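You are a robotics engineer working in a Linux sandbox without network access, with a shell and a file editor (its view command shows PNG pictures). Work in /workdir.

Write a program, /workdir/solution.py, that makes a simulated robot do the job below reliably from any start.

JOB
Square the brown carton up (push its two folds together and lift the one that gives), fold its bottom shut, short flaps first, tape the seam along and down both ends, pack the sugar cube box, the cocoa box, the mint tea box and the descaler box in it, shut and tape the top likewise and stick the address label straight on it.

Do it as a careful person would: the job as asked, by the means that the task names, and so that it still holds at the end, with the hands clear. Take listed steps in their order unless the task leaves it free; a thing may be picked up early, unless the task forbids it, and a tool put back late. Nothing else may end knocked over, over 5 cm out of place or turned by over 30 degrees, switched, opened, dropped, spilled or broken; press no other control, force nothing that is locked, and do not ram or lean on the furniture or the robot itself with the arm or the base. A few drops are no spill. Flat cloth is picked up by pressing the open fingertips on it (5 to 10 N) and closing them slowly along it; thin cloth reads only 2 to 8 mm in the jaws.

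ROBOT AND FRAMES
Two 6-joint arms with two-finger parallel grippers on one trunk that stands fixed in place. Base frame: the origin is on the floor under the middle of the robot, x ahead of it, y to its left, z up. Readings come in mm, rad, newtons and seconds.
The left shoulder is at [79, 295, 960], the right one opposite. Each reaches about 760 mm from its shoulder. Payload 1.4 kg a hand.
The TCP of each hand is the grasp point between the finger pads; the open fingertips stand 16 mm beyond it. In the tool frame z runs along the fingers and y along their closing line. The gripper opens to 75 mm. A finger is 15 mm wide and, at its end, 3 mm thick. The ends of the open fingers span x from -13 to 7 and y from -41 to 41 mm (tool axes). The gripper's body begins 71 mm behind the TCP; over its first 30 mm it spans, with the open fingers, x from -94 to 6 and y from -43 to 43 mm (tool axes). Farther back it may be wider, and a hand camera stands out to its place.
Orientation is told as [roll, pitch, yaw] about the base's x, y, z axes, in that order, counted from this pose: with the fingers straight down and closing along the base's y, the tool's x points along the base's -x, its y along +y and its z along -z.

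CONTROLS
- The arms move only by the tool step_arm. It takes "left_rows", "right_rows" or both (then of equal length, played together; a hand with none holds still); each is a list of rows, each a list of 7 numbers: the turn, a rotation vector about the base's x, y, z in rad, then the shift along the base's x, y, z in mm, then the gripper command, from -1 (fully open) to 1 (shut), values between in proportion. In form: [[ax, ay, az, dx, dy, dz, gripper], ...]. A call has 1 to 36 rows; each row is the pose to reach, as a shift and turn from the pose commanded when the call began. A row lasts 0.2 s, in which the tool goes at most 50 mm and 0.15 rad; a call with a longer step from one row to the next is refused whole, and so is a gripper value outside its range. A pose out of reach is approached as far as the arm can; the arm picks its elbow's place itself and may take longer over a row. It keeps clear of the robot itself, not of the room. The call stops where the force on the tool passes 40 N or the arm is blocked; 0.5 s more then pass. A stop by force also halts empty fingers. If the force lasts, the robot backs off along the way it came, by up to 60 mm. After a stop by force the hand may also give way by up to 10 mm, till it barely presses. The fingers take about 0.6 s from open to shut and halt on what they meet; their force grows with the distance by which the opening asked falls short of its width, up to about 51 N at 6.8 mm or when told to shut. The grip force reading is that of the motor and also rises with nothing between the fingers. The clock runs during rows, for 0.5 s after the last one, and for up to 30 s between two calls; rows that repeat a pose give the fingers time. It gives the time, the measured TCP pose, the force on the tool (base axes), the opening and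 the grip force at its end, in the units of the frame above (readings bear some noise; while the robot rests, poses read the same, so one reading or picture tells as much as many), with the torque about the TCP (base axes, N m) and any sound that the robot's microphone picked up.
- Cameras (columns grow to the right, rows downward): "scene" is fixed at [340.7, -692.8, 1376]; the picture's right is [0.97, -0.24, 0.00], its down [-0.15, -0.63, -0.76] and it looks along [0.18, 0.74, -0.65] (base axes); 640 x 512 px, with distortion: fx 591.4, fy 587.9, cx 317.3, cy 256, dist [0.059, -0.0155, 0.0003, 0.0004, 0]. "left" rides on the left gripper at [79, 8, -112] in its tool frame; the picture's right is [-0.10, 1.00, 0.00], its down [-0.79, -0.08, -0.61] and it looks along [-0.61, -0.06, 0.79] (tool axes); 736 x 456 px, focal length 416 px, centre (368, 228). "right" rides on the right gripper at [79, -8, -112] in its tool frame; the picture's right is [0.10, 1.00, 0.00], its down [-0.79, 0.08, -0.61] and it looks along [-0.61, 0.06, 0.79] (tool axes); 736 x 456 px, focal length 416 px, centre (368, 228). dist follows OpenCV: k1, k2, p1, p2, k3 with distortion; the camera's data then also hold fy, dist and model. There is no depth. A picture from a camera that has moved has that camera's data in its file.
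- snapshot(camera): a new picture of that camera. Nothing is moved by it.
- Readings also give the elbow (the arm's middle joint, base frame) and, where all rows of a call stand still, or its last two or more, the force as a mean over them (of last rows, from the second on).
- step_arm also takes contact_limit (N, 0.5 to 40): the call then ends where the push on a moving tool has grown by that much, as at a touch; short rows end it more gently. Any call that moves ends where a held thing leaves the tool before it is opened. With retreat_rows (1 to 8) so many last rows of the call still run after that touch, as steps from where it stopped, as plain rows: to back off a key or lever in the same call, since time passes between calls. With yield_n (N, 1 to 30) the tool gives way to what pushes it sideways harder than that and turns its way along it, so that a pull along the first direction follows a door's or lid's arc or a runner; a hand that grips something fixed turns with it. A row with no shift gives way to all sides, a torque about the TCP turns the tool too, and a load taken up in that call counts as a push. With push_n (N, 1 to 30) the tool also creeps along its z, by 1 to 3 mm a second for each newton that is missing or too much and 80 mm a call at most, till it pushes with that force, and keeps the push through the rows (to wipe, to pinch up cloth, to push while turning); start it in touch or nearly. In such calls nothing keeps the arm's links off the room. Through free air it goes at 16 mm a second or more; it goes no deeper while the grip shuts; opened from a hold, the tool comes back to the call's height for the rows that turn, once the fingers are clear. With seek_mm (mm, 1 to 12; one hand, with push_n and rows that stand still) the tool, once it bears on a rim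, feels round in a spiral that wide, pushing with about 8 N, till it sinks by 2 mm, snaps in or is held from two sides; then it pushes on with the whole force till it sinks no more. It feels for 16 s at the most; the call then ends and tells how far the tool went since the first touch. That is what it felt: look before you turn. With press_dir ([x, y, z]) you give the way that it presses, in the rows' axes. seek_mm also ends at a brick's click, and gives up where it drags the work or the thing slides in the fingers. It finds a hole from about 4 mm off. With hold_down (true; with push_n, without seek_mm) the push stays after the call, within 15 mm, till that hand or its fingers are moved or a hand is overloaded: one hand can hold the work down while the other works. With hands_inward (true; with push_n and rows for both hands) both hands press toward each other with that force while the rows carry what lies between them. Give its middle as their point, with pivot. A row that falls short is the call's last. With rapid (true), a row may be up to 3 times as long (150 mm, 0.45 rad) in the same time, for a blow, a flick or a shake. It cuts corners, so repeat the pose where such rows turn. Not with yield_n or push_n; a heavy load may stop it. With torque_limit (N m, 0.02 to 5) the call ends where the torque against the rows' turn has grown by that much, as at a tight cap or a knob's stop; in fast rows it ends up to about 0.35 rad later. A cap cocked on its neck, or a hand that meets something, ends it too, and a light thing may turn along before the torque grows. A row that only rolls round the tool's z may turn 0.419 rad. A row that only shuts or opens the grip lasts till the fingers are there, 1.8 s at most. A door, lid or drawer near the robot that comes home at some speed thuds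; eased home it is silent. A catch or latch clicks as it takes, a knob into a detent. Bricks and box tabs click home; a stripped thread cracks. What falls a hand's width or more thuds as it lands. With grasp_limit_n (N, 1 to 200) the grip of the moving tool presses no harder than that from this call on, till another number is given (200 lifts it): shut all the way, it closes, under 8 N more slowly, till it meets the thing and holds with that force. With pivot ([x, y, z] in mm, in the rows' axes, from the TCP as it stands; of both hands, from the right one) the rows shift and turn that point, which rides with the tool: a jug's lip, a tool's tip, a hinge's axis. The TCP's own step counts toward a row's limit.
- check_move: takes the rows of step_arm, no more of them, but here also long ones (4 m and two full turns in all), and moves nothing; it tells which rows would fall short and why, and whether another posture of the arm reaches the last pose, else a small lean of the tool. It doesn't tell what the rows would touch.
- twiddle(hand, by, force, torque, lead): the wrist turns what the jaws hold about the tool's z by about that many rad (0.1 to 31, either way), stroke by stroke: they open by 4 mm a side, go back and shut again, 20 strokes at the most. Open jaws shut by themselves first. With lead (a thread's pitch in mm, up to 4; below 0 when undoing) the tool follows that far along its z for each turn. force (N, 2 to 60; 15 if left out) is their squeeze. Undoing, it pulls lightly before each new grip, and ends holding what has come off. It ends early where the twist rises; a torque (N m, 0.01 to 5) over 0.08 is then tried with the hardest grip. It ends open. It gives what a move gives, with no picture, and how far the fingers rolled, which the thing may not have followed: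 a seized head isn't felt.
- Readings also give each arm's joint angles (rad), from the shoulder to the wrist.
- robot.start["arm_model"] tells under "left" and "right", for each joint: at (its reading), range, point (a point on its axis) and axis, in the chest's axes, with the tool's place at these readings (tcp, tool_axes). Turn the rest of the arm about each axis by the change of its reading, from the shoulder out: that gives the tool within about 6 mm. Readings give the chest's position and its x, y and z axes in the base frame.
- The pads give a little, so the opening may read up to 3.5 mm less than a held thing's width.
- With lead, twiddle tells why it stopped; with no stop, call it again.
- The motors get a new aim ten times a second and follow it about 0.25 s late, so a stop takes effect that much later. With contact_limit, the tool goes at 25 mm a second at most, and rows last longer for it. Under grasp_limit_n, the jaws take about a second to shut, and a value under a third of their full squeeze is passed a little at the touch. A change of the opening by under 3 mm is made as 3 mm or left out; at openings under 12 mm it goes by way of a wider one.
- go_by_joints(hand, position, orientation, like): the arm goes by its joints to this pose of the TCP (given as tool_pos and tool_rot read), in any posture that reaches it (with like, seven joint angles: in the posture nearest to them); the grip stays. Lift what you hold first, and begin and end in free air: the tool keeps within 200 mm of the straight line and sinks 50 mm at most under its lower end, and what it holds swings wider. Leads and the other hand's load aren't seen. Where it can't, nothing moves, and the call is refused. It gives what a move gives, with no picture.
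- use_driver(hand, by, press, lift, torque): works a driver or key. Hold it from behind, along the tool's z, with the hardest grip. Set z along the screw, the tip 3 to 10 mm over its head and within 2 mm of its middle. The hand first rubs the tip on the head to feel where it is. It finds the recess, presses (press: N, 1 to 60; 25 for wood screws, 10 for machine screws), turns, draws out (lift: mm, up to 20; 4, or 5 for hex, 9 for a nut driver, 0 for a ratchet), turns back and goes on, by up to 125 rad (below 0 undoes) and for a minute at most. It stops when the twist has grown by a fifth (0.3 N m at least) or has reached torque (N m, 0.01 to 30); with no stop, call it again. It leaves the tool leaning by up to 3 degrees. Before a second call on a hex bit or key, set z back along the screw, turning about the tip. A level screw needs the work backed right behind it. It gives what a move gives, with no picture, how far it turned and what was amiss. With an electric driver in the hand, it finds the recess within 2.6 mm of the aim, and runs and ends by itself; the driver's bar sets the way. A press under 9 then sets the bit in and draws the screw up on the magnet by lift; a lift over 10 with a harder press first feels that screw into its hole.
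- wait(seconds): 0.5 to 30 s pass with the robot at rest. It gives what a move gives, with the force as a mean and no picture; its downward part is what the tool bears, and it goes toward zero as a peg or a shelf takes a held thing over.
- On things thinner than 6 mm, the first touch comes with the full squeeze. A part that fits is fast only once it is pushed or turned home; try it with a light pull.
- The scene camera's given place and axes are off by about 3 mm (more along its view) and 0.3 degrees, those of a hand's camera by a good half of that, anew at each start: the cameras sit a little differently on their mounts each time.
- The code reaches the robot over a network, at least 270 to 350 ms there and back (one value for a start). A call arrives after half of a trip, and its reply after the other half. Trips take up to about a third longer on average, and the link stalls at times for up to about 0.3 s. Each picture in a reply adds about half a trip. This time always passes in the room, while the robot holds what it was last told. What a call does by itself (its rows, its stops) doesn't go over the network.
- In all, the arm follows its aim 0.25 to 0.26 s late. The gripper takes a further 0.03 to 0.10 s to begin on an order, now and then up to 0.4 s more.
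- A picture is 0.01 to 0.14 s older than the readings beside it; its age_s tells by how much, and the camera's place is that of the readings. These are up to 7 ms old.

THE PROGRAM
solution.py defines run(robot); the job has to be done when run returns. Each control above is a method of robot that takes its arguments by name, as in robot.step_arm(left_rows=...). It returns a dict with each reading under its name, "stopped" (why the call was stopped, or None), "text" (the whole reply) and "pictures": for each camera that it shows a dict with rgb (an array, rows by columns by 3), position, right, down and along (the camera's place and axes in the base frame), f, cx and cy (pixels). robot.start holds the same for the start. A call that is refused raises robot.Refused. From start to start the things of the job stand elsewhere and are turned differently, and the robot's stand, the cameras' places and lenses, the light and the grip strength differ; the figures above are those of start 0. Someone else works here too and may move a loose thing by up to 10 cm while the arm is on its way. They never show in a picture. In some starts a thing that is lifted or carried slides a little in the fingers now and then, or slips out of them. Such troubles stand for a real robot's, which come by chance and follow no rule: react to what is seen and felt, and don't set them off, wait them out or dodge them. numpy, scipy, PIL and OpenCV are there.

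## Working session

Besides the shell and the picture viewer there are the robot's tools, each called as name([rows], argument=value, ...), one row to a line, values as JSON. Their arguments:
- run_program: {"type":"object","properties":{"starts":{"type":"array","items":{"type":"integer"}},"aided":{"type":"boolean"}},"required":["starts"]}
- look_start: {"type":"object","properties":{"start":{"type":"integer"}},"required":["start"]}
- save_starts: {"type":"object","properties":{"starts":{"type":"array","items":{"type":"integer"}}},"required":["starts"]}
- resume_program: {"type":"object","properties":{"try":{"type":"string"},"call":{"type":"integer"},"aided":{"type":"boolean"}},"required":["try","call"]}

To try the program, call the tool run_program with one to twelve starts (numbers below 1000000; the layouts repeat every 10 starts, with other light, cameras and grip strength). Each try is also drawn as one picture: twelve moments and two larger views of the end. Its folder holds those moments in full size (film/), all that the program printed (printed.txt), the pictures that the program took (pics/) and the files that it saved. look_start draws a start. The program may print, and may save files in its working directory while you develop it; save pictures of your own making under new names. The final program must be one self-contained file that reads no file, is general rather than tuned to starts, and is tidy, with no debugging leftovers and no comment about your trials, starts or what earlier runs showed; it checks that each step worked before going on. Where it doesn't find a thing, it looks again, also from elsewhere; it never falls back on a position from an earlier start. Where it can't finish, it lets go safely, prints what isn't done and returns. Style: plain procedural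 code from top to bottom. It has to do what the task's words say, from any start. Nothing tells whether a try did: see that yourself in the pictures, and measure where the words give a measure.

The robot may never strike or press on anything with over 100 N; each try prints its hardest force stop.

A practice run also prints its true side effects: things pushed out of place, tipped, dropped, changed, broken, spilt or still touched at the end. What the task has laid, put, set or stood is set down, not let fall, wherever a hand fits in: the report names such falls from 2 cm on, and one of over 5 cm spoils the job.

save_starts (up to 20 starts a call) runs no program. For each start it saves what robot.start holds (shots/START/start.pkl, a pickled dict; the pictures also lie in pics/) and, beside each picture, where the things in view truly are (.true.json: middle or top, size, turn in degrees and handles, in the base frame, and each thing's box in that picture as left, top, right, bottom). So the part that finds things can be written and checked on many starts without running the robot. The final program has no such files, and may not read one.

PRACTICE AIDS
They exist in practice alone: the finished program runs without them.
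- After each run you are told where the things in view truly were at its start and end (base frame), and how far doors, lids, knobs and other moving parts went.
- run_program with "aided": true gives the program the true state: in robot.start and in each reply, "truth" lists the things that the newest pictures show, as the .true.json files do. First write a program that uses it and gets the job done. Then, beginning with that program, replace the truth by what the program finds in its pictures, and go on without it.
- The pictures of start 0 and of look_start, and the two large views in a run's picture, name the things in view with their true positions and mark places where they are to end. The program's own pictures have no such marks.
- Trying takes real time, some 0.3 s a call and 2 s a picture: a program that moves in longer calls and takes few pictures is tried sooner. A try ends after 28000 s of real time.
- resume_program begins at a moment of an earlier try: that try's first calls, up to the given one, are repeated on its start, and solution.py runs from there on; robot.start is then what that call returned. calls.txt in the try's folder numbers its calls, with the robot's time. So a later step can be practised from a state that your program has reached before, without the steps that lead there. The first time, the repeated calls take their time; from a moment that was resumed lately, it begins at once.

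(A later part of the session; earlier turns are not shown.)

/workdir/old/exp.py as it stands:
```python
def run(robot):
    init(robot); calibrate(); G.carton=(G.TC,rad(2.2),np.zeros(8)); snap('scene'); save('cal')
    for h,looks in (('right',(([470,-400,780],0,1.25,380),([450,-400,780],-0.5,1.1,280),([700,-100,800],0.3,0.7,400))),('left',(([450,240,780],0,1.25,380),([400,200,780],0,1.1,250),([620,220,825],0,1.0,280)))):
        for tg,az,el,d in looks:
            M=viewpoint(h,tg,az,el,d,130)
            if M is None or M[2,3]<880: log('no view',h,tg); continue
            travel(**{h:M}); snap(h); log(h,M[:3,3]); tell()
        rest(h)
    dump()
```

```bash
cd /workdir && sed -n 212,236p steps.py; echo ........; sed -n 420,521p steps.py; cat main.py dev.py exp.py
```

```text
    for t in np.linspace(0,1,21):
        A=blend(M,N@pose([0,0,0],Ry(PI/2)),t); A[2,3]=TABLE+24+(M[2,3]-TABLE)*np.cos(t*PI/2)+(N[2,3]-TABLE)*np.sin(t*PI/2); way.append((A,t*PI/2))
    return way+[(shift(way[-1][0],-EZ*26),PI/2)]
def tumble(to_lie):
    """Turn the carton over by a quarter between the hands: from lying on to its top flaps, or from there to lying."""
    if lying(G.carton)==to_lie: return
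    grab=GRAB[to_lie]; points=surroundings()
    def holdable(M):
        yield from spaced(panels(placed(M)),points,6)
        for h in SIDE: yield from fitness(h,36,[clamp_pose(h,M,0,grab,20),clamp_pose(h,M,0,grab,0,9)],points)
        yield 1-max(0,abs(azimuth(M[:3,0]))-0.4)*3
    station(places(500,-30,middle()[2,3],[90]),holdable); M=middle()
    def ratings(N):
        end=N@pose([0,0,0],Ry(PI/2)); yield from spaced(panels(placed(end)),points)
        for h in SIDE: yield from fitness(h,36,[clamp_pose(h,end,PI/2,grab,14)],points)
        for h in SIDE: yield from fitness(h,36,(clamp_pose(h,*at,grab,0,9) for at in tumble_way(M,N)[:2:-3]),points)
    way=tumble_way(M,best(places(*((480,-20,828) if to_lie else(435,-20,877)),[90]),ratings)); expect(placed(shift(way[-1][0],EZ*2)))
    def both(way,*how): return {h:[clamp_pose(h,*at,grab,*how) for at in way] for h in SIDE}
    travel({'left':36,'right':36},**{h:clamp_pose(h,M,0,grab,20) for h in SIDE}); confirm_carton()
    move(15,**both([(M,0)],8)); settle('left','right'); move(4,**both([(M,0)])); move(8,hold=2,**both([(M,0)],0,9))
    span=norm(ap(here('left'),NAIL)-ap(here('right'),NAIL)); log('  clamp',span); require(abs(span-216)<22,'the hands do not hold the carton')
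    move(10,**both(way[:-1],0,9)); move(4,hold=2,**both(way[-1:],0,9)); move(8,**both(way[-1:])); move(8,**both([way[-1],way[-2]],14))
    review(*G.outcomes,G.carton); require(lying(G.carton)==to_lie,'the carton has not turned over')
def stand_pose(M,N,t,back=0.):
    """The left hand on the upper long flap of the carton, on its way from lying at M to standing at N."""
........
    move(10,left=[straddle_pose(M,45,50,4),straddle_pose(M,45,52),straddle_pose(M,60,85)]); travel({'left':0},left=aside_pose(M))
    move(5,0.04,1,right=[roller(85,top,GUN_LEAN,(0,-down)),roller(92,top,GUN_LEAN,(0,-push))])
    move(12,left=[steady_pose(M,z) for z in(90,64)]); settle('left'); steady(M)
    sounds.append(listen()); round_corner(0,GUN_LEAN); y,z=found()
    move(4,hold=1,right=[roller(min(y,121),z,GUN_LEAN,(-push,0)),roller(121,tail-5,GUN_LEAN,(-push,0))]); y,z=found(); sounds.append(listen()); log('  down',y,z,sounds)
    for lean in rad([50,43,36,29,22]):
        move(4,0.04,1,right=roller(y+max(0,rad(42)-lean)*26,z,lean,(-3,0)))
        if 'snap' in listen(): break
    G.taped=all('rip' in sound and 'snap' not in sound for sound in sounds)
    move(6,right=roller(y+18,z,lean)); move(12,left=[steady_pose(M,z) for z in(58,85)]); park('left'); move(12,right=roller(y+25,z+90,rad(30)))
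def tape():
    """Tape the seam at the upper end of the carton, and see that the tape lies on it."""
    if not G.taped:
        turn_gun(); place_for_taping(); take_gun(TAPE_GRASP); run_gun(); lay('right',G.held['right'].source)
    review(folded(upper_flaps(G.carton),SHUT)); scene=snap('scene'); whole,G.taped=G.taped,False
    seam=[share(scene,'tape',[ap(middle(),block((-12,y,52),(12,y+15,52.2)))]) for y in range(-97,90,15)]; log('  seam',np.array(seam))
    require(whole,'the tape did not run off in one piece'); require(min(seam)>0.3,'the tape does not cover the seam')

#### Packing
# For each box: its place in the carton, and the tilt of the hand that brings it.
SLOTS={'sugar cube box':(-31,48,0.06),'cocoa box':(31,48,0.06),'mint tea box':(31,-48,0.41),'descaler box':(-31,-48,0.41)}
def box_grasp(name):
    _,y,tilt=SLOTS[name]; return pose([6*np.sign(y),0,G.sizes[name][2]/2-3],facing(0,tilt))
def stow_pose(M,name,x,y,z,lean=0.):
    """The hand with a box whose lowest edge is at height z over (x, y) of the carton, leaning away from the long wall."""
    size=G.sizes[name]; pitch=max(0,np.interp(z,[-15,15,70],[0,0.2,0.4])-SLOTS[name][2])
    return M@pose([x,y,z+size[2]/2+size[1]/2*abs(np.sin(lean))],Rz(-PI/2)@Rx(lean)@Ry(-pitch))@box_grasp(name)
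def stow_way(name):
    x,y,_=SLOTS[name]; lean=0.24*np.sign(x)
    return [(0,110,108),(0,0.6*y,70),(0.9*x,y,15,lean),(x,y,-12,lean),(x,y,-48,lean)]
def pack_places(c):
    """Places for the standing carton c, rated by whether all slots are within reach and its splayed flaps leave the boxes free."""
    points=surroundings(); c=folded(upper_flaps(c)[2:],[-0.6*SPLAY[h] for h in SIDE],c)
    picks=[shift(G.things[name]@box_grasp(name),EZ*z) for name in BOXES if name in G.things for z in(0,50)]
    def ratings(M):
        yield from fitness('left',60,(stow_pose(M,name,*at) for name in BOXES for at in stow_way(name)[::2]),points)
        walls=panels(placed(M,c)); yield from spaced(walls,points); walls=cloud(walls,20)
        for P in picks: yield hand_gaps(P,75,walls).min()/12
        for h in SIDE: yield max(min(splay_fitness(h,M,lean,points)) for lean in(0.3,0.55,0.8))
    return places(425,-40,803.7,[118,126,134,142,150,156]),ratings
def grasp_fitness(name,P,points): return fitness('left',G.sizes[name][1]+16,(P@pose([0,0,-back]) for back in(0,25,50)),points)
def take_box(name,grasp):
    """Take a box by its long sides and lift it."""
    size=G.sizes[name]; above=pose([0,0,42/grasp[2,2]])
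    travel({'left':75},left=G.things[name]@grasp@above); settle('left'); spot(name,'left'); P=G.things[name]@grasp
    move(10,openings={'left':size[1]+18},left=P@pose([0,0,-28])); settle('left'); move(8,left=P); settle('left',within=2.5); grip('left',0,grasp_limit_n=25)
    require(abs(width('left')-size[1])<5,f'the fingers did not get the {name}')
    hold('left',name,grasp,np.array([(u*(size[0]/2-20),v*8,0,26) for u in(-1,0,1) for v in(-1,1)]))
    move(12,left=[shift(P,EZ*8),shift(P@pose([0,0,-42]),EZ*8)])
def free_box(name):
    """Where the hand has no room to take a box as its slot needs it, bring it back to where it first stood."""
    place=G.things[name]; home=G.homes[name]; others=surroundings(name); points=surroundings(); M=middle()
    if alike(place,home,15,0.2) or min(grasp_fitness(name,place@box_grasp(name),np.r_[others,cloud(panels(G.carton))]))>0.3: return
    ways=sorted(product(np.arange(-0.3,0.8,0.15),(0,PI),range(-30,31,15)),key=lambda way: abs(way[0]-0.15)+way[1]+abs(way[2])/60)
    grasps=[pose([along,0,G.sizes[name][2]/2-3],facing(heading,tilt)) for tilt,heading,along in ways]
    grasp=best(grasps,lambda grasp: (rating for A in(place,home) for rating in grasp_fitness(name,A@grasp,others)))
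    def aside(N):
        walls=panels(placed(N)); yield from spaced(walls,points,10)
        yield min(hand_gaps(place@grasp@pose([0,0,-back]),75,cloud(walls,20)).min() for back in(0,50))/15
    station(places(M[0,3]+20,M[1,3]-40,M[2,3],np.degrees(azimuth(M[:3,1]))+np.array([0,12,-12])),aside)
    take_box(name,grasp); lay('left',home)
def pack(name):
    """Set a box down in its slot."""
    if name not in G.things: return
    free_box(name); station(*pack_places(G.carton)); take_box(name,box_grasp(name)); size=G.sizes[name]; M=middle(); way=stow_way(name); x,y,_,lean=way[-1]
    travel(left=stow_pose(M,name,*way[0])); confirm_carton()
    move(12,left=[stow_pose(M,name,*at) for at in way[1:3]]); settle('left'); move(6,left=[stow_pose(M,name,*at) for at in way[3:]])
    P=G.aim['left']; move(5,hold=1,left=press('left',P,-EZ*1.2)); high=here('left')[2,3]-P[2,3]; log('  stowed',high)
    require(high<12,f'the {name} does not go down into the carton')
    release('left'); grip('left',size[1]+9,grasp_limit_n=200)
    move(12,left=[stow_pose(M,name,*at) for at in((x,y,-15,lean),(0.8*x,y,10,lean),way[1],(0,90,85))])
    log('  in slot',share(snap('left'),BOXES[name][0],[ap(M@pose([x,y,size[2]/2-47],Rz(PI/2)),block(-size/2,size/2))]))

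#### The label
LABEL_GRASP=tip([-43,0,0],facing(0,rad(70),-PI/2))
def label_pose(M,height,force=0.):
    """The left hand with the label's free end on the carton's top and its held end this high."""
    y=np.sqrt(100**2-min(height-3,52)**2)-57
    return press('left',M@tip([-37,y,52.1+height],facing(-PI/2,rad(70),-PI/2)),-EZ*force)
def dab_pose(M,x,y,height,force=0.): return press('right',tip(ap(M,[x,y,52.1+height]),M[:3,:3]@facing(0.4,0.6),NAIL),-EZ*force)
def peel_label():
    """Peel the label off its feeder by the end that stands out."""
    inspect('label','left',[0,0,0],240); B=G.things['label']; P=B@LABEL_GRASP
    travel({'left':26},left=shift(P,-B[:3,0]*45)); settle('left'); move(8,left=P); settle('left'); grip('left',0)
    move(5,hold=1,left=[shift(P,EZ*up-B[:3,0]*back) for back,up in((15,0),(40,3),(70,8),(100,20),(110,60))])
    left=share(snap('scene'),'white',[ap(B,LABEL)]); log('  label left',left); snap('left')
    require(left<0.4,'the label has stayed on its feeder')
    hold('left','label',LABEL_GRASP,np.array([[0,0,0,45.],[40,0,-10,45]])); G.things['feeder']=B
def stick_label():
    """Lay the label along the carton's top and press it on."""
    require(G.held['left'],'the label has been lost'); M=middle()
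    travel(left=label_pose(M,100)); confirm_carton()
    move(8,left=label_pose(M,68)); settle('left'); move(4,hold=1,left=[label_pose(M,height) for height in(52,40,25,12,5)])
    settle('left'); move(4,hold=1,left=label_pose(M,4,1))
    travel({'right':30},right=dab_pose(M,-37,-20,35)); move(8,right=dab_pose(M,-37,-20,10)); settle('right')
    move(6,hold=1,right=[dab_pose(M,-37,-20,0,force) for force in(0,6)])
    release('left'); grip('left',8); move(4,hold=1,left=shift(label_pose(M,4),M[:3,1]*45+EZ*4)); move(12,left=shift(label_pose(M,4),M[:3,1]*70+EZ*50)); park('left')
    for y in(-45,0,20,45):
        move(10,right=[G.aim['right']]+[dab_pose(M,-37,y,10)]); move(6,hold=1,right=[dab_pose(M,-37,y,0,force) for force in(0,6)])
    move(10,right=[dab_pose(M,-37,45,height) for height in(0,40)]); review(G.carton)
    on=share(snap('scene'),'white',[ap(middle()@pose([-37,0,52.1],Rz(PI/2)),LABEL)]); log('  label on',on)
    require(on>0.4,'the label is not on the carton')

#### The job
def begin(robot):
    G.robot=robot; G.last=robot.start; G.errors={'left':np.zeros(18),'right':np.zeros(18),'scene':np.zeros(6)}
    G.sent,G.q,G.aim,G.lag,G.trim,G.park,G.things,G.held,G.load,G.weight=({} for _ in range(10))
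    G.opening={h:75. for h in SIDE}; G.adrift=set(); G.heard=''
    G.gains={name:np.full(3,1/80) for name in('scene',*SIDE)}; G.carton=G.sought=None; G.outcomes=[]; G.taped=False
    G.sizes={name:np.array(size,float) for name,(_,size) in BOXES.items()}
    for h in SIDE: forget_aim(h); release(h)
    p=snap('scene'); G.drawings=np.zeros_like(p['open']); choose_parking(p)
CLOSING=[('fold the far long flap',fold_long,1),('fold the near long flap',fold_long,-1),('turn the tape gun',turn_gun),('tape the seam',tape)]
JOB=[('calibrate',calibrate),('find the things',survey),('open the carton',open_folds),('square the carton',overbend),('turn the bottom up',tumble,False),('fold the short bottom flaps',fold_short,rad(152)),*CLOSING,
    ('lay the carton down',tumble,True),('stand the carton up',stand_up),('splay the short top flaps',splay),
    *[(f'pack the {name}',pack,name) for name in BOXES],('fold the short top flaps',fold_short,rad(132)),*CLOSING,('put the tape gun back',return_gun),('peel the label off',peel_label),('stick the label on',stick_label)]
def give_way(*ways):
    """Shift the hands by the first of these ways that the arms can go."""
    for way in ways:
        try: move(10,**{h:toward(h,G.aim[h],d) for h,d in way.items()}); return
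        except Trouble:
            for h in way: anchor(h)
def free_hands():
    """Stop pressing, let go of a flap, back off, and put back what the hands still hold."""
    for h in SIDE:
        if h in G.adrift: anchor(h)
        held=G.held[h]
        if held and held.name!='label' and width(h)<12: G.things[held.name]=held.source; G.sought=held.name; release(h)
    busy=[h for h in SIDE if abs(G.q[h]-G.park[h]).max()>0.01]
    if busy: give_way({h:miss(h) for h in busy})
    for h in busy:
        if not G.held[h] and G.opening[h]==0 and width(h)>1: grip(h,min(75,width(h)+14),grasp_limit_n=200)
        give_way({h:EZ*45 if G.held[h] else G.aim[h][:3,2]*-45},{h:EZ*45},{h:EX*30+EZ*30})
    for h in SIDE:
        if G.held[h] and G.held[h].name!='label': lay(h,G.held[h].source)
    park()
def recover():
    """After a step has gone wrong, look at everything anew and bring the carton back if it has been moved."""
    free_hands(); before=G.carton
    if not G.things: return
    see_carton(before,*G.outcomes); scene=snap('scene')
    for name in set(G.things)&{'label',*BOXES}:
        M=locate(name,[scene],G.things[name],*USUAL[name][1:])
        if M is not None: G.things[name]=M; compare(name)
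    if G.sought in G.things: find(G.sought,scene); G.sought=None
    square=abs(G.carton.skew-PI/2)<0.2 and lying(G.carton)==lying(before) and abs(before.skew-PI/2)<0.2
    if square and not G.held['left'] and not alike(middle(),middle(before),30,0.2): slide(middle(before))
def attempt(name,step,arguments):
    """Try a step a few times. Tells whether it worked."""
    for G.tries in range(4):
        try:
            if G.tries: recover()
            step(*arguments); expect(); return True
        except (Trouble,G.robot.Refused) as trouble: print(f'Could not {name}: {trouble}.'); log('TROUBLE',trouble,[(fr.name,fr.lineno) for fr in traceback.extract_tb(trouble.__traceback__)][1:-1])
    return False
def run(robot):
    begin(robot)
    for done,(name,step,*arguments) in enumerate(JOB):
        if attempt(name,step,arguments): continue
        attempt('free the hands',free_hands,()); print('Not done:',', '.join(name for name,*_ in JOB[done:])); return
    print('The carton is packed, taped and labelled.')

import pickle,os,time,traceback
np.set_printoptions(precision=1,suppress=True,linewidth=220)
LOGF=[]; PICS=[]; DEV=SimpleNamespace(n=0,truth={},stage='',sup={})
def log(*a):
    if not LOGF: LOGF.append(open('dbg.txt','w'))
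    print(*a,file=LOGF[0],flush=True)
class Spy:
    def __init__(s,r): s.r=r; s.start=r.start; s.Refused=getattr(r,'Refused',KeyError)
    def __getattr__(s,name):
        def call(**k):
            DEV.n+=1; r=getattr(s.r,name)(**k)
            if name=='snapshot': DEV.truth={t['name']:t for t in r.get('truth',[])}; return r
            extra=[l for l in r['text'].split('\n') if not l.startswith(('left_','right_','chest','clock','left joints','right joints'))]
            hs=[h for h in SIDE if h+'_rows' in k or k.get('hand')==h]; old=G.last; G.last=r
            log(f'#{DEV.n} t={r["clock"]:.0f}',*[f'{h[0].upper()} {here(h)[:3,3]} e={miss(h)} F={np.array(r.get(h+"_mean force",r[h+"_wrist_force"]))} w={width(h)};' for h in hs],extra or '')
            G.last=old; return r
        return call
def keep_picture(p):
    if 'keep' in vars(DEV): PICS.append(dict(n=DEV.n,stage=DEV.stage,p={k:v for k,v in p.items() if k!='open'},open=np.packbits(p['open']),truth=DEV.truth,G=pickle.dumps({k:v for k,v in vars(G).items() if k not in('robot','drawings')})))
def dump(): pickle.dump(PICS,open('log.pkl','wb'))
def save(name):
    pickle.dump((DEV.n,{k:v for k,v in vars(G).items() if k!='robot'}),open(f'st_{name}.pkl','wb')); log('SAVED',name,'call',DEV.n)
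def load(robot,path):
    DEV.n,d=pickle.load(open('/workdir/runs/'+path+'.pkl','rb')); vars(G).update(d); G.robot=Spy(robot)
    G.heard=''; G.tries=0; G.taped=False
    if 'homes' not in d: G.homes=dict(G.things); G.homes['tape gun']=G.gun_home; G.sought=None
def true_carton(truth,c):
    t={k.replace('brown carton','').strip():v for k,v in truth.items() if k.startswith('brown carton')}; skew=c.skew; fl=c.flaps.copy()
    for n in ('left wall','right wall'):
        if n in t: skew=rad(t[n]['now'])
    if 'back wall' in t: skew=PI-rad(t['back wall']['now'])
    keys=['','right wall','back wall','left wall']+[f'{n} {e} flap' for e in('bottom','top') for n in('front','right','back','left')]
    for i,k in enumerate(keys[4:]):
        if k in t: fl[i]=rad(t[k]['now'])
    P=panels(carton(np.eye(4),skew,fl)).mean(1); idx=[i for i,k in enumerate(keys) if k in t]
    if len(idx)<3: return None
    A=P[idx]; B=np.array([t[keys[i]]['centre'] for i in idx]); R,_=Rotation.align_vectors(B-B.mean(0),A-A.mean(0))
    return carton(pose(B.mean(0)-R.apply(A.mean(0)),R.as_matrix()),skew,fl)
def true_thing(truth,name):
    t=truth.get({'tape gun':'red tape gun','label':'address label'}.get(name,name))
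    if t is None: return None
    M=pose(t['centre'],Rz(rad(t['yaw'])))
    return M@pose([141.5,-51,0]) if name=='tape gun' else M@pose([0,0,0],Rz(PI/2)) if name=='label' else M
def compare(*a):
    try: compare_(*a)
    except Exception as e: log('  compare failed',e)
def compare_(name,c=None):
    d=np.degrees
    if name=='carton':
        c=c or G.carton; t=true_carton(DEV.truth,c); M=middle(c); out=['  SEE carton',M[:3,3].round(),round(d(azimuth(M[:3,1]))),'sk',round(d(c.skew)),d(c.flaps).round().astype(int)]
        if t: N=middle(t); out+=['err',M[:3,3]-N[:3,3],round(d(azimuth(M[:3,1])-azimuth(N[:3,1])),1),'true sk',round(d(t.skew)),d(t.flaps).round().astype(int),'tilt',round(d(apart(pose([0,0,0],inv(N)[:3,:3]@t.frame[:3,:3]),pose([0,0,0],inv(M)[:3,:3]@c.frame[:3,:3]))[1]))]
        return log(*out)
    M=G.things[name]; N=true_thing(DEV.truth,name)
    log('  SEE',name,M[:3,3].round(),round(d(azimuth(M[:3,0]))),*([] if N is None else ['err',(inv(N)@M)[:3,3],round((d(azimuth((inv(N)@M)[:3,0]))+90)%180-90,1)]))
def worst_lack(h,way,w,things,given,ends):
    out=[]
    for n,q in enumerate(np.concatenate([np.linspace(a,b,20) for a,b in zip(way,way[1:])])):
        c=clearances(h,q,w,things); d=np.minimum(28,np.min([gaps+50*abs(q-end).max() for gaps,end in zip(given,ends)],0))-3-c; out.append((d.max(),n,d.argmax(),c[d.argmax()]))
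    d,n,k,c=max(out); return '' if d<5 else f"({(list(G.things)+['trunk']+['carton']*bool(G.carton)+['table','arm'])[k]} gap {c:.0f} at {n/20:.1f})"
CASES={'103_start37/st_1':3,'103_start32/st_8':12,'103_start35/st_16':17}; LAST=99; RETRY=1
def run(robot):
    DEV.keep=1; first=0; last=LAST
    try:
        case=sorted(CASES,key=lambda k: abs(pickle.load(open('/workdir/runs/'+k+'.pkl','rb'))[1]['last']['clock']-robot.start['clock']))
        if robot.start['clock']>5: load(robot,case[0]); first=int(case[0].split('_')[-1])+1; last=CASES[case[0]]; hook(case[0])
        else: begin(Spy(robot))
        for i,(name,step,*args) in list(enumerate(JOB))[first:last+1]:
            DEV.stage=i; log('==',i,name,'%.0fs'%time.process_time(),time.strftime('%H:%M:%S'))
            if not RETRY: step(*args)
            elif not attempt(name,step,args): attempt('free the hands',free_hands,()); break
            save(str(i))
        log('== END',time.strftime('%H:%M:%S'))
    except Exception: log(traceback.format_exc(limit=-4))
    dump()
def peek():
    p=snap('scene'); t=true_carton(DEV.truth,G.carton)
    if t: log('  peek',middle(t)[:3,3],np.degrees(t.flaps).round(),'up',t.frame[:3,1].round(2)*100)
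def hook(case):
    global play
    if '32' not in case: return
    old=play
    def play(paths,openings={},**o):
        who=traceback.extract_stack()[-3].name*(traceback.extract_stack()[-2].name=='move'); n=len(next(iter(paths.values())))
        if who=='splay' and n>8 or who=='run_gun' and n>12 and 'right' in paths:
            k=3 if who=='splay' else 6
            for i in range(0,n,k):
                old({h:v[i:i+k] for h,v in paths.items()},openings,**o)
                if who=='splay': peek()
                else: A=inv(middle())@here('right')@inv(G.held['right'].grasp); log('  axle',A[:3,3],'axis',A[:3,2]*57)
        else: old(paths,openings,**o)
```

```bash
cd /workdir && cat sight.py | head -c 29000
```

```text
#### The things
CARD=3.2
# The angle of a flap that is held down level.
SHUT=PI/2
BOXES={'sugar cube box':('blue',(88,52,36)),'cocoa box':('red',(90,50,40)),'mint tea box':('green',(75,54,40)),'descaler box':('yellow',(80,46,30))}
# The gun's frame has its origin in the roller, x from the handle to the roller and z along the roller.
HUB=np.array([-105.5,59,0])
GUN_BALLS=np.array([(0,0,0,30),(-50,15,0,38),(-105,59,0,62),(-180,32,0,22),(-230,32,0,22),(-280,32,0,22)],float)
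GUN_SOLIDS=[block((-295,20,-15),(-160,45,15)),block((-60,-14,-29),(14,45,29)),*[ap(pose(HUB,Rz(a)),block((-51,-21,-29),(51,21,29))) for a in np.arange(4)*PI/4]]
GUN_RED=[block((-295,22,-13),(-165,43,13)),HUB+[(36*np.cos(a),36*np.sin(a),26) for a in np.arange(20)*PI/10]]
# The leaflet's frame lies in the middle of its front edge, the label's in its middle.
LEAFLET=slab(np.array([0,-210,0]),(134,0,265),(0,420,0),(2,0,-1))
LABEL=block((-57,-38,-0.2),(57,38,0.2))
FEEDER=block((-35,-61,-75),(86,61,0))
def appearance(name):
    """A thing's colour, the parts that show it, and the height of its frame."""
    if name in BOXES:
        size=G.sizes[name]; return BOXES[name][0],[block(-size/2,size/2)],TABLE+size[2]/2
    return {'tape gun':('red',GUN_RED,779),'label':('white',[LABEL],825),'leaflet':('white',[LEAFLET],TABLE)}[name]
def solids(name):
    """Slabs that hold a thing, where it stands."""
    if name=='tape gun': parts=GUN_SOLIDS
    elif name=='beyond the boxes': parts=[block((250,0,0),(700,60,95))]
    elif name=='label': parts=[FEEDER,LABEL]
    elif name=='feeder': parts=[FEEDER]
    else: parts=appearance(name)[1]
    return ap(G.things[name],parts)
def carton(frame,skew,flaps):
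    """A state of the carton.

    The frame lies in the middle of the front wall's outside, with x along that wall, y from bottom to top and z inward.
    The skew is the angle between front and side wall. The flaps are front, right, back and left, first at the bottom.
    """
    return SimpleNamespace(frame=frame,skew=skew,flaps=np.array(flaps,float))
def centre(c): return np.array([75*np.cos(c.skew),0,CARD+75*np.sin(c.skew)])
def panels(c):
    """The four walls and eight flaps as slabs."""
    side=np.array([np.cos(c.skew),0,np.sin(c.skew)])*150; folds=np.array([[-105,0,CARD],[105,0,CARD]]); folds=np.r_[folds,folds[::-1]+side]
    slabs=np.zeros((12,8,3))
    for i,(a,b) in enumerate(zip(folds,np.roll(folds,-1,0))):
        along=unit(b-a); out=np.array([along[2],0,-along[0]]); half=47. if i%2 else 50.5
        slabs[i]=slab(a-EY*half,b-a,EY*2*half,out*CARD)
        for k,end in((i,-EY),(i+4,EY)):
            cos,sin=np.cos(c.flaps[k]),np.sin(c.flaps[k]); face=out*cos+end*sin
            slabs[4+k]=slab(a+along*3+end*half+(out-face)*CARD/2,b-a-6*along,(end*cos-out*sin)*76.3,face*CARD)
    return ap(c.frame,slabs)
def middle(c=None):
    """Upright frame in the carton's middle, with y along its long walls toward the robot's left."""
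    c=c or G.carton; y=unit(c.frame[:3,0]*[1,1,0]); y*=np.sign(y[1])
    return pose(ap(c.frame,centre(c)),np.c_[np.cross(y,EZ),y,EZ])
def placed(M,c=None):
    """The carton as it would be with its middle at M."""
    c=c or G.carton; return carton(M@inv(middle(c))@c.frame,c.skew,c.flaps)
def lying(c): return abs(c.frame[2,1])<0.5
def upper_flaps(c):
    """Numbers of the flaps at the upper end of the standing carton: the near and far long one, the left and right short one."""
    first=0 if c.frame[2,1]<0 else 4; at=ap(inv(middle(c)),panels(carton(c.frame,c.skew,np.zeros(8))).mean(1))[4+first:8+first]
    return first+np.array([at[:,0].argmin(),at[:,0].argmax(),at[:,1].argmax(),at[:,1].argmin()])
def folded(flaps,angle,c=None):
    """The carton as it would be with these flaps at this angle."""
    c=carton(**vars(c or G.carton)); c.flaps[flaps]=angle; return c
def flat(frame): return carton(frame,rad(2.2),np.zeros(8))

#### Pictures
# Shares of red, green and blue once a camera is balanced so that the card reads CARD_COLOUR.
CARD_COLOUR=np.array([1.25,1.03,0.77])
HUES={'white':(.325,.333,.342),'card':(.41,.338,.252),'tape':(.5,.335,.165),'red':(.55,.23,.22),'yellow':(.46,.39,.15),'green':(.23,.46,.31),'blue':(.17,.29,.54),'teal':(.15,.41,.44)}
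# For each colour, the mix of the channels in which its edges stand out.
CONTRAST={'white':(0,0,.4),'card':(1,0,-1),'red':(1,-1,0),'yellow':(.5,.5,-1),'green':(-.5,1,-.5),'blue':(-.5,-.5,1)}
def mount(h):
    """Nominal pose of a hand's camera in its tool frame."""
    along=unit([-0.61,-0.06*SIDE[h],0.79]); down=unit(np.cross(along,[-0.1*SIDE[h],1,0]))
    return pose([79,8*SIDE[h],-112],np.c_[np.cross(down,along),down,along])
def camera_pose(p,errors=None):
    e=G.errors[p['name']] if errors is None else errors
    return p['given']@nudge(e) if p['name']=='scene' else posed(p['name'],p['joints'],e)@p['given']@nudge(e[12:])
def project(p,points):
    Q=ap(inv(p['pose']),points); z=np.maximum(Q[...,2],5); x=Q[...,0]/z; y=Q[...,1]/z
    k1,k2,p1,p2,k3=p.get('dist',np.zeros(5)); r=np.minimum(x*x+y*y,1.5); g=1+r*(k1+r*(k2+r*k3))
    x,y=x*g+2*p1*x*y+p2*(r+2*x*x),y*g+p1*(r+2*y*y)+2*p2*x*y
    return np.stack([x*p['f']+p['cx'],y*p.get('fy',p['f'])+p['cy']],-1)-0.5
def depth(p,points): return ap(inv(p['pose']),points)[...,2]
def lookup(image,pixels):
    """The image's values at these pixels; zero beyond its border."""
    u=np.rint(pixels).astype(int); size=np.array(image.shape[1::-1]); v=np.clip(u,0,size-1)
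    return image[v[...,1],v[...,0]]*(u==v).all(-1)
def paint(p,parts,balls=()):
    """Where convex parts and balls show in a picture."""
    mask=np.zeros(p['rgb'].shape[:2],'u1')
    for part in parts:
        if depth(p,part).min()>15: cv2.fillConvexPoly(mask,cv2.convexHull(np.clip(project(p,part),-5e3,5e3).astype('i4')),1)
    for ball in balls:
        z=depth(p,ball[:3])
        if z>ball[3]: cv2.circle(mask,project(p,ball[:3]).astype(int).tolist(),int(1.15*ball[3]*p['f']/z),1,-1)
    return mask
def arm_shadow(p,h,q):
    """What an arm and its load hide in a picture."""
    M=posed(h,q); parts=hand_parts(width(h)); balls=carried(h,M)
    if p['name']==h: parts=parts[:7]
    else: balls=np.r_[balls,links(h,q),[np.r_[shoulder(h),55]]]
    return paint(p,[ap(M,part) for part in parts],balls)
def snap(name):
    """A new picture, with its camera's true pose and the pixels that the arms leave open."""
    p=G.robot.snapshot(camera=name)['pictures'][name]; p['name']=name; p['given']=pose(p['position'],np.c_[p['right'],p['down'],p['along']])
    if name in SIDE: p['given']=inv(reading(name))@p['given']; p['joints']=joints(name)
    p['pose']=camera_pose(p); grow=9 if name=='scene' else 21
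    p['open']=cv2.dilate(sum(arm_shadow(p,h,joints(h)) for h in SIDE),np.ones((grow,grow),'u1'))==0
    keep_picture(p)
    return p
def balanced(p,blur): return cv2.GaussianBlur(p['rgb'].astype('f4'),(0,0),blur)*G.gains[p['name']].astype('f4')
def coloured(p,colour):
    """Where a picture has this colour."""
    image=balanced(p,1.)+0.03; shares=image/image.sum(2,keepdims=True)
    nearest=cdist(shares.reshape(-1,3),list(HUES.values())).argmin(1).reshape(shares.shape[:2]); names=list(HUES)
    if colour=='white': return (nearest==0)&(image.min(2)>1.25)
    return np.isin(nearest,[names.index(n) for n in(('card','tape') if colour=='card' else(colour,))])
def share(p,colour,parts):
    """How much of what a picture shows of these parts has this colour."""
    inside=(paint(p,parts)>0)&p['open']; return coloured(p,colour)[inside].sum()/(inside.sum()+1)
def outline(p,parts,step):
    """Points along the outline of convex parts: the corners that each lies between, how far along, and its outward normal."""
    corners=np.concatenate(parts); pixels=project(p,corners); first=np.cumsum([0]+[len(part) for part in parts])
    hulls=[a+cv2.convexHull(pixels[a:b].astype('f4'),returnPoints=False)[:,0] for a,b in zip(first,first[1:])]
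    i=np.concatenate(hulls); j=np.concatenate([np.roll(hull,-1) for hull in hulls]); run=pixels[j]-pixels[i]
    normals=np.c_[run[:,1],-run[:,0]]/np.maximum(norm(run,axis=1,keepdims=True),1e-9)
    counts=np.rint(norm(corners[j]-corners[i],axis=1)/step).astype(int); edge=np.repeat(np.arange(len(i)),counts)
    t=np.concatenate([(np.arange(n)+0.5)/max(n,1) for n in counts])[:,None]; points=corners[i[edge]]*(1-t)+corners[j[edge]]*t
    keep=depth(p,points)>40; starts=np.cumsum([0]+[len(hull) for hull in hulls[:-1]])
    for out in(1.5,3,6):
        beyond=(project(p,points)+normals[edge]*out)@normals.T-(normals*pixels[i]).sum(1)
        keep&=np.maximum.reduceat(beyond,starts,axis=1).min(1)>0
    return i[edge][keep],j[edge][keep],t[keep],normals[edge][keep]
def between(parts,i,j,t):
    corners=np.concatenate(parts); return corners[i]*(1-t)+corners[j]*t
def search(pictures,colour,shape,span,step,turns):
    """The slide (dx, dy, turn) at which shape(dx, dy, turn) best frames the colour."""
    maps=[(p,coloured(p,colour)*p['open'],p['open']) for p in pictures]; best=np.zeros(3)
    for span,step,turns in((span,step,turns),(step*1.5,step/2,np.linspace(-1,1,5)*np.ptp(turns)/len(turns))):
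        grid=np.array([(x,y,0) for x,y in product(np.arange(-span,span+1,step),repeat=2)]); found=[]
        for turn in best[2]+turns:
            parts=shape(best[0],best[1],turn); score=np.zeros(len(grid))
            for p,mask,seen in maps:
                i,j,t,normals=outline(p,parts,8); some=slice(None,None,1+len(i)//70); points=between(parts,i,j,t)[some]
                if not len(points): continue
                out=normals[some]@p['pose'][:3,:2].T*step*0.8
                inner,outer=(project(p,grid[:,None]+points+side*out) for side in(-1,1))
                both=lookup(seen,inner)&lookup(seen,outer)
                score+=(both*(lookup(mask,inner)*1.2-0.2-lookup(mask,outer))).mean(1)
            found.append((score.max(),*(best[:2]+grid[score.argmax(),:2]),turn))
        best=np.array(max(found)[1:])
    return best
def edges(contrast,pixels,normals,radius):
    """Along each normal, the place where the contrast falls most steeply, and whether it is an edge."""
    offsets=np.arange(-radius-1,radius+1.1,0.5); at=(pixels[:,None]+normals[:,None]*offsets[:,None]).astype('f4')
    profile=cv2.remap(contrast,at[...,0],at[...,1],cv2.INTER_LINEAR,borderMode=cv2.BORDER_REPLICATE)
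    fall=profile[:,:-4]-profile[:,4:]; offsets=offsets[2:-2]
    k=np.clip((fall*(1-0.3*abs(offsets)/radius)).argmax(1),1,len(offsets)-2); a,b,c=(fall[np.arange(len(k)),k+d] for d in(-1,0,1))
    offset=offsets[k]+0.25*np.clip((a-c)/np.minimum(a-2*b+c,-1e-6),-2,2)
    return pixels+normals*offset[:,None],b>0.07
def refine(pictures,colour,shape,start,spread,radii):
    """Fit shape(*x) to the edges in the pictures, x being within about spread of start; the radii of the search are in mm.

    Returns x, the share of the outline that is in view, the share of that which meets an edge, and how well x is known.
    """
    contrasts=[balanced(p,0.7)@np.float32(CONTRAST[colour]) for p in pictures]; x=np.array(start,float)
    def misfit(x,matches):
        parts=shape(*x); off=np.concatenate([((project(p,between(parts,*where))-edge)*normals).sum(1)/slack for p,where,edge,normals,slack in matches])
        return np.r_[np.sign(off)*np.sqrt(np.log1p(off**2)),(x-start)/spread]
    for radius in radii:
        parts=shape(*x); matches=[]; whole=seen=0; step=np.clip(np.ptp(np.concatenate(parts),axis=0).max()/30,3,7)
        for p,contrast in zip(pictures,contrasts):
            i,j,t,normals=outline(p,parts,step); points=between(parts,i,j,t); pixels=project(p,points); whole+=len(i)
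            shown=lookup(p['open'],pixels+normals*3)&lookup(p['open'],pixels-normals*3); seen+=shown.sum()
            if not shown.any(): continue
            reach=max(2.5,radius*p['f']/np.median(depth(p,points)))
            edge,real=edges(contrast,pixels,normals,reach); ok=shown&real&lookup(p['open'],edge)
            matches.append((p,(i[ok],j[ok],t[ok]),edge[ok],normals[ok],reach/4))
        if sum(len(m[2]) for m in matches)<12: return SimpleNamespace(x=x,seen=seen/max(whole,1),agree=0.,known=np.diag(1/np.square(spread)))
        fit=least_squares(misfit,x,x_scale=spread,max_nfev=12,args=(matches,)); x=fit.x
    return SimpleNamespace(x=x,seen=seen/whole,agree=(abs(fit.fun[:-len(x)])<1.33).sum()/seen,known=fit.jac.T@fit.jac)
def doubt(fit):
    """Standard error of a fitted slide, in mm on a lever of 100 mm."""
    return norm(np.sqrt(np.diag(np.linalg.inv(fit.known))[:3])*[1,1,100])
def behind_things(p,place,spared='carton'):
    """The picture with those pixels shut that things nearer than a place may hide."""
    parts=[part for name in G.things if name!=spared for part in solids(name)]+list(panels(G.carton) if spared!='carton' else [])
    nearer=[part for part in parts if norm(part.mean(0)-p['pose'][:3,3])<norm(place-p['pose'][:3,3])]
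    return dict(p,open=p['open']&(cv2.dilate(paint(p,nearer),np.ones((5,5),'u1'))==0))
def locate(name,pictures,guess,span,turn):
    """A thing's pose within span and turn of a guess, or None."""
    colour,parts,height=appearance(name); guess=shift(guess,EZ*(height-guess[2,3])); pivot=np.concatenate(parts).mean(0)
    def shape(*x): return [ap(slid(guess,*x,pivot),part) for part in parts]
    size=np.ptp(np.concatenate(parts),axis=0).max(); step=20 if name=='leaflet' else 9
    start=search(pictures,colour,shape,span,step,np.linspace(-turn,turn,3+int(turn*size/step/1.5)))
    pictures=[behind_things(p,ap(slid(guess,*start,pivot),pivot),name) for p in pictures]
    fit=refine(pictures,colour,shape,start,[30,30,0.4],(step*1.2,step/2,3,2))
    fill=max(share(p,colour,shape(*fit.x)) for p in pictures)
    log('  locate',name,[p['name'] for p in pictures],fit.x,'seen %.2f agree %.2f fill %.2f doubt %.1f'%(fit.seen,fit.agree,fill,doubt(fit)))
    if fit.agree>(0.6 if name in BOXES else 0.45) and fill>0.45 and fit.seen>0.3 and doubt(fit)<4: return slid(guess,*fit.x,pivot)
    return None
def hidden(p,points,slabs):
    """Which points lie behind one of the slabs in a picture."""
    behind=np.zeros(points.shape[:-1],bool)
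    for s in slabs:
        axes=np.linalg.inv(s[[4,2,1]]-s[0]); eye=(p['pose'][:3,3]-s[0])@axes; ray=(points-s[0])@axes-eye+1e-9; a,b=-eye/ray,(1-eye)/ray
        behind|=np.minimum(a,b).max(-1)<np.minimum(np.maximum(a,b).min(-1),0.997)
    return behind
def rims(slabs):
    """Points along the three free edges of each of these flaps."""
    corners=(slabs[:,[0,2,6,4]]+slabs[:,[1,3,7,5]])/2; t=np.linspace(0.1,0.9,16)[:,None]
    return corners[:,:3,None]*(1-t)+corners[:,1:,None]*t
def flap_support(p,c,flap,turns):
    """For each of these angles of a flap, the length of its rim that a picture bears out less the length that it belies."""
    points=rims(np.array([panels(folded(flap,turn,c))[4+flap] for turn in turns])); pixels=project(p,points); others=np.delete(panels(c),4+flap,0)
    run=pixels[:,:,-1:]-pixels[:,:,:1]; length=norm(run,axis=3); normals=run[...,::-1]*[1,-1]/length[...,None]
    at=pixels[...,None,:]+normals[...,None,:]*np.array([-2,0,2.])[:,None]; card=lookup(coloured(p,'card'),at).any(-1); at=at.reshape(-1,3,2).astype('f4')
    profile=cv2.remap(np.log(balanced(p,0.8).sum(2)+0.6),at[...,0],at[...,1],cv2.INTER_LINEAR); a,b,d=profile.T.reshape(3,*card.shape)
    edge=np.minimum(np.maximum(abs(a-d),1.5*(np.minimum(a,d)-b))/0.2,1)*card
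    near=cv2.polylines(np.zeros(p['open'].shape,'u1'),project(p,rims(others[4:])[:,:,[0,-1]]).reshape(-1,2,2).clip(-5e3,5e3).astype('i4'),False,1,7)
    shown=lookup(p['open']&(near==0),pixels)&~hidden(p,points,others)
    return (shown*(edge-0.3)*length).mean(2).sum(1)*depth(p,c.frame[:3,3])/p['f']
def fit_carton(pictures,c,span,rigid=False):
    """Fit a state of the carton to the pictures: its place, its skew unless that is known and, where it stands, its upper flaps."""
    loose=[] if lying(c) else [flap for flap in upper_flaps(c) if c.flaps[flap]!=SHUT]; place=ap(c.frame,centre(c))
    def state(dx,dy,turn,skew=0.,*bends):
        new=carton(slid(c.frame,dx,dy,turn,centre(c)),max(c.skew+skew,0.03),c.flaps); new.flaps[loose[:len(bends)]]+=bends
        return new
    def shape(*x): return panels(state(*x))
    def cover(x):
        """Card within the outline less all else within it, in square mm."""
        parts=shape(*x); return sum((paint(p,parts)*weight).sum() for p,weight in zip(pictures,weights))/len(pictures)
    pictures=[behind_things(p,place) for p in pictures]
    for p in pictures:
        if p['name']=='scene': p['open']&=~G.drawings
    weights=[(coloured(p,'card')*2.-1)*p['open']*(depth(p,middle()[:3,3])/p['f'])**2 for p in pictures]
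    x=max(np.zeros(4),np.r_[search(pictures,'card',shape,span,14,np.linspace(-0.7,0.7,15)),0],key=cover); spread=[30,30,0.3,0.002 if rigid else 0.1]
    if lying(c) and not rigid: x[3]=max(np.arange(-0.4,0.41,0.1),key=lambda skew: cover([*x[:3],skew])-700*abs(skew))
    x=np.r_[refine(pictures,'card',shape,x,spread,(14,7)).x,np.zeros(len(loose))]
    for k,flap in enumerate(loose):
        bends=np.arange(-0.12,0.13,0.03) if c.flaps[flap]==G.carton.flaps[flap] else np.arange(-1.6,2.3,0.03)-c.flaps[flap]
        support=sum(flap_support(p,state(*x),flap,c.flaps[flap]+bends) for p in pictures)
        x[4+k]=bends[np.argmax(support-np.minimum(100*abs(bends),20+20*abs(bends)))]
        DEV.sup[k]=support
    fit=refine(pictures,'card',shape,x,spread+[0.03]*len(loose),(7,4,2.5))
    fit.carton=state(*fit.x); fit.cover=cover(fit.x); fit.good=fit.agree>0.6 and fit.seen>0.35 and doubt(fit)<3
    log('  carton',[p['name'] for p in pictures],fit.x[:2],np.degrees(fit.x[2:]),'seen %.2f agree %.2f doubt %.1f cover %.0f'%(fit.seen,fit.agree,doubt(fit),fit.cover))
    return fit

#### Looking
# Where things are first looked for, how far round that, and by how much they may be turned.
USUAL={'leaflet':((710,-80),160,0.45),'tape gun':((630,-440),170,0.6),'label':((630,220),170,0.7),**{name:((440,240),240,PI/2) for name in sorted(BOXES,reverse=True)}}
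def looking(h,target,heading,elevation,distance,row=110,roll=0.):
    """Tool pose whose camera has the target in this row, above the fingers."""
    along=Rz(heading)@Ry(elevation)@EX; right=Rz(heading)@EY
    R=np.c_[right,np.cross(along,right),along]@Rz(roll)@Rx(np.arctan2(row-228,416))
    return pose(target-along*distance,R)@inv(mount(h))
def overlook(h,target,distance,aside=0.,elevation=1.15):
    """A picture of the target from a free pose of a hand, or None where there is none."""
    things=obstacles(); heading=azimuth(target-shoulder(h))+aside
    ways=product(np.arange(-1.2,1.21,0.3),np.arange(-0.45,0.31,0.15),(1,1.2,0.85,1.45))
    for turn,rise,scale in sorted(ways,key=lambda way: abs(way[0])*0.4+abs(way[1])+abs(way[2]-1)):
        M=looking(h,target,heading+turn,elevation+rise,distance*scale)
        if room(h,M)>0.1 and M[0,3]>180 and M[2,3]>TABLE+120 and clearances(h,angles(h,M),75,things).min()>25:
            travel(**{h:M},openings={h:75}); return snap(h)
    return None
def glances(h,target,distance):
    """Pictures of the surroundings of a place, each from elsewhere."""
    for offset,aside,scale in(((0,0),0,1),((0,0),0.7,1.3),((80,0),-0.7,1.3),((-80,80),0,1.3),((-80,-80),0,1.3),((80,80),0,1.3)):
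        p=overlook(h,target+np.r_[offset,0],distance*scale,aside)
        if p is not None: yield p
def find(name,scene=None):
    """Find a thing in a picture of the scene, or else with a hand's camera."""
    place,span,turn=USUAL[name]; guess=G.things.get(name,pose([*place,TABLE])); h='right' if name in('tape gun','leaflet') else 'left'
    target=ap(guess,np.concatenate(appearance(name)[1]).mean(0)); M=locate(name,[scene or snap('scene')],guess,span,turn)
    if M is None:
        for p in glances(h,target,350):
            M=locate(name,[p],guess,span,turn)
            if M is not None: break
    require(M is not None,f'the {name} is not to be seen'); G.things[name]=M; compare(name)
def spot(name,h):
    """Take a thing's place anew from a hand close over it. It must still be about where it was."""
    M=locate(name,[snap(h)],G.things[name],20,0.2); G.sought=name
    require(M is not None and alike(M,G.things[name],25,0.25),f'the {name} is not where it was'); G.things[name]=M; compare(name)
def inspect(name,h,point,distance):
    """Take a thing's place anew from a hand's camera that looks at a point of it."""
    for _ in range(3):
        before=G.things[name]; p=overlook(h,ap(before,point),distance); require(p is not None,f'the {name} is out of reach')
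        M=locate(name,[p],before,60,0.45)
        if M is None: park(h); find(name); continue
        G.things[name]=M; compare(name)
        if norm(ap(M,point)-ap(before,point))<40: return
    raise Trouble(f'the {name} is not to be seen from near')
def see_carton(*states,span=130,retreat=True):
    """Find the carton, which is in one of these states. Where it is hidden and the arms may retreat, look again and from elsewhere."""
    def judge(pictures):
        fit=max((fit_carton(pictures,c,span,not retreat) for c in states),key=lambda fit: fit.cover+2e4*fit.agree)
        if fit.good: G.carton=fit.carton; compare('carton')
        return fit.good
    if judge([snap('scene')]) or not retreat: return
    park(); scene=snap('scene')
    if judge([scene]): return
    for h in SIDE:
        for p in glances(h,ap(states[0].frame,centre(states[0])),450):
            if judge([scene,p]): return
        park(h)
    raise Trouble('the carton is not to be seen')
def confirm_carton():
    """With the hands about to touch it, check that the carton has not been moved meanwhile."""
    fit=fit_carton([snap('scene')],G.carton,130,True); same=alike(middle(fit.carton),middle(),8+3*G.tries,0.07+0.02*G.tries); compare('carton',fit.carton)
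    require(same or not fit.good and fit.seen<0.5,'the carton is not where it was')
def choose_parking(p):
    """For each arm, the posture out of the way that hides least of the table from the scene camera."""
    table=paint(p,[block((280,-430,TABLE),(660,330,TABLE+150))])
    postures=[np.r_[swing,bends,PI/2,0] for swing in(-0.9,-1.4,-0.4) for bends in((0,1.7,1.2),(-0.5,2.1,1.2))]
    for h in SIDE: G.park[h]=min(postures,key=lambda q: (arm_shadow(p,h,q)&table).sum()+400*abs(q[0]+0.9))
def survey():
    """Find the flat carton and all the other things."""
    park(); p=snap('scene'); G.drawings=np.zeros_like(p['open']); G.things.clear()
    see_carton(G.carton or flat(pose([470,-30,TABLE],Rz(-PI/2))),span=200); G.carton=flat(G.carton.frame); balance(p,G.carton)
    for name in USUAL: find(name,p)
    G.homes=dict(G.things); G.table_front=np.concatenate([panels(G.carton),*map(solids,BOXES)])[...,0].min()
    G.things['beyond the boxes']=pose([0,max(G.things[name][1,3] for name in BOXES)+120,TABLE])
    drawn=coloured(p,'card')&(paint(p,solids('leaflet'))>0)
    G.drawings=cv2.dilate(drawn.astype('u1'),np.ones((5,5),'u1'))>0
def balance(p,c):
    """Set a camera's colours by the card."""
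    G.gains[p['name']]=CARD_COLOUR/np.median(p['rgb'][(paint(p,panels(c))>0)&p['open']],0)

#### Calibration
# Expected size of an arm's errors: six joint offsets, then shift and turn of its base and of its camera.
ARM_SPREAD=np.array([2.5,6,6,8,6,8,10,5,4,1.5,3,1.5,2,2,3,0.8,0.8,0.8])
SCENE_SPREAD=np.array([3,3,6,1,1,1])
def aloft(h,q):
    """Whether a hand is well above all that stands on the table, and over the middle of it."""
    points=ap(forward(h,q),np.concatenate(hand_parts(75)))
    return points[:,2].min()>TABLE+100 and 170<points[:,0].min() and points[:,0].max()<630 and (points[:,1]*SIDE[h]).min()>-280
def calibration_views(h,p,count):
    """Postures from which a hand's camera sees the flat carton, chosen to tell most about the arm's errors."""
    random=np.random.default_rng(1); parts=panels(G.carton); options=[]
    for _ in range(4000):
        target=ap(G.carton.frame,[*random.uniform([0,-70],[150,70]),0])
        turn,*way=random.uniform([-1.7,0.7,230,70,-0.9],[1.7,1.7,430,150,0.9])
        M=looking(h,target,azimuth(target-shoulder(h))+turn,*way)
        if room(h,M)<0.12 or not aloft(h,angles(h,M)): continue
        q=angles(h,M); view=dict(p,pose=M@mount(h)); i,j,t,normals=outline(view,parts,20); points=between(parts,i,j,t); pixels=project(view,points)
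        shown=lookup(p['open'],pixels)
        def moved(camera): return ((project(dict(p,pose=camera),points)-pixels)*normals).sum(1)[shown]
        own=np.array([moved(view['pose']@nudge(d)) for d in np.eye(6)])
        if shown.mean()<0.4 or np.linalg.eigvalsh(own@own.T)[0]<0.04: continue
        effect=np.array([moved(posed(h,q,G.errors[h]+d)@mount(h)@nudge(d[12:])) for d in np.diag(ARM_SPREAD)/10])
        options.append((q,effect@effect.T*3))
        if len(options)==80: break
    known=np.eye(18); chosen=[]
    for _ in range(min(count,len(options))):
        q,gain=options.pop(np.argmax([np.linalg.slogdet(known+gain)[1] for _,gain in options])); known=known+gain; chosen.append(q)
    return chosen
def resect(p,radii):
    """A camera's pose in the flat carton's frame from one picture, with the weights that it deserves; or None."""
    given=inv(G.carton.frame)@p['pose']; parts=panels(flat(np.eye(4)))
    fit=refine([p],'card',lambda *x: ap(p['pose']@inv(given@nudge(x)),parts),np.zeros(6),[40]*6,radii)
    if fit.agree<0.7: return None
    noise=np.linalg.inv(fit.known)*(2.5/4)**-2+np.diag([.5,.5,.5,1,1,1])*(0.02 if p['name']=='scene' else 0.3)
    return p,given@nudge(fit.x),np.linalg.cholesky(np.linalg.inv(noise)).T*0.6
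def adjust(sightings):
    """Fit the errors of both arms and of the scene camera, and the carton's place, to all the sightings."""
    def misfit(x):
        errors=dict(zip(('left','right','scene'),np.split(x[:42],[18,36]))); back=inv(slid(G.carton.frame,*x[42:44],x[44]/200)); terms=[]
        for p,seen,weights in sightings:
            E=inv(seen)@back@camera_pose(p,errors[p['name']]); terms.append(weights@np.r_[E[:3,3],rotvec(E[:3,:3])*200])
        return np.concatenate(terms+[x/np.r_[ARM_SPREAD,ARM_SPREAD,SCENE_SPREAD,30,30,30]])
    fit=least_squares(misfit,np.r_[G.errors['left'],G.errors['right'],G.errors['scene'],0,0,0],loss='cauchy' if len(sightings)>6 else 'soft_l1',f_scale=2.5,max_nfev=15); x=fit.x
    G.errors=dict(zip(('left','right','scene'),np.split(x[:42],[18,36]))); G.carton=flat(slid(G.carton.frame,*x[42:44],x[44]/200))
    for h in SIDE: G.aim[h]=posed(h,G.q[h])
    log('  adjust',len(sightings),'rms %.2f'%np.sqrt(np.mean(fit.fun**2)))
def calibrate():
    """Learn where the arms and cameras truly are by looking at the flat carton from many postures."""
    G.errors={'left':np.zeros(18),'right':np.zeros(18),'scene':np.zeros(6)}; park(); first=snap('scene')
    darkest=first['rgb'].min(2); G.gains['scene']=2.25/np.median(first['rgb'][darkest>np.percentile(darkest,93)],0)
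    G.carton=G.carton or flat(pose([470,-30,TABLE],Rz(-PI/2))); see_carton(G.carton,span=200); G.carton=flat(G.carton.frame); balance(first,G.carton)
    sightings=[s for s in[resect(behind_things(first,G.carton.frame[:3,3]),(6,4,2.5))] if s]
    for h in('right','left'):
        views=calibration_views(h,snap(h),12); before=len(sightings); log('  views',len(views))
        while views:
            q=views.pop(np.argmin([abs(q-G.q[h]).max() for q in views]))
            if not all(aloft(h,between) for between in np.linspace(G.q[h],q,10)): travel(**{h:posed(h,np.array([0.3,0.2,1.5,1.2,PI/2,0]))})
            travel(**{h:posed(h,q)}); p=snap(h)
            if len(sightings)==before: balance(p,G.carton)
            sighting=resect(p,(40,24,12,6,3,2))
            if sighting:
                sightings.append(sighting); balance(p,G.carton)
                if len(sightings)-before<4: adjust(sightings)
        park(h); require(len(sightings)-before>=6,f'the {h} camera did not find the carton often enough'); adjust(sightings)
    fit=fit_carton([snap('scene')],G.carton,130); log('  errors',G.errors)
    require(not fit.good or alike(fit.carton.frame,G.carton.frame,8,0.04),'the carton has been moved')
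```

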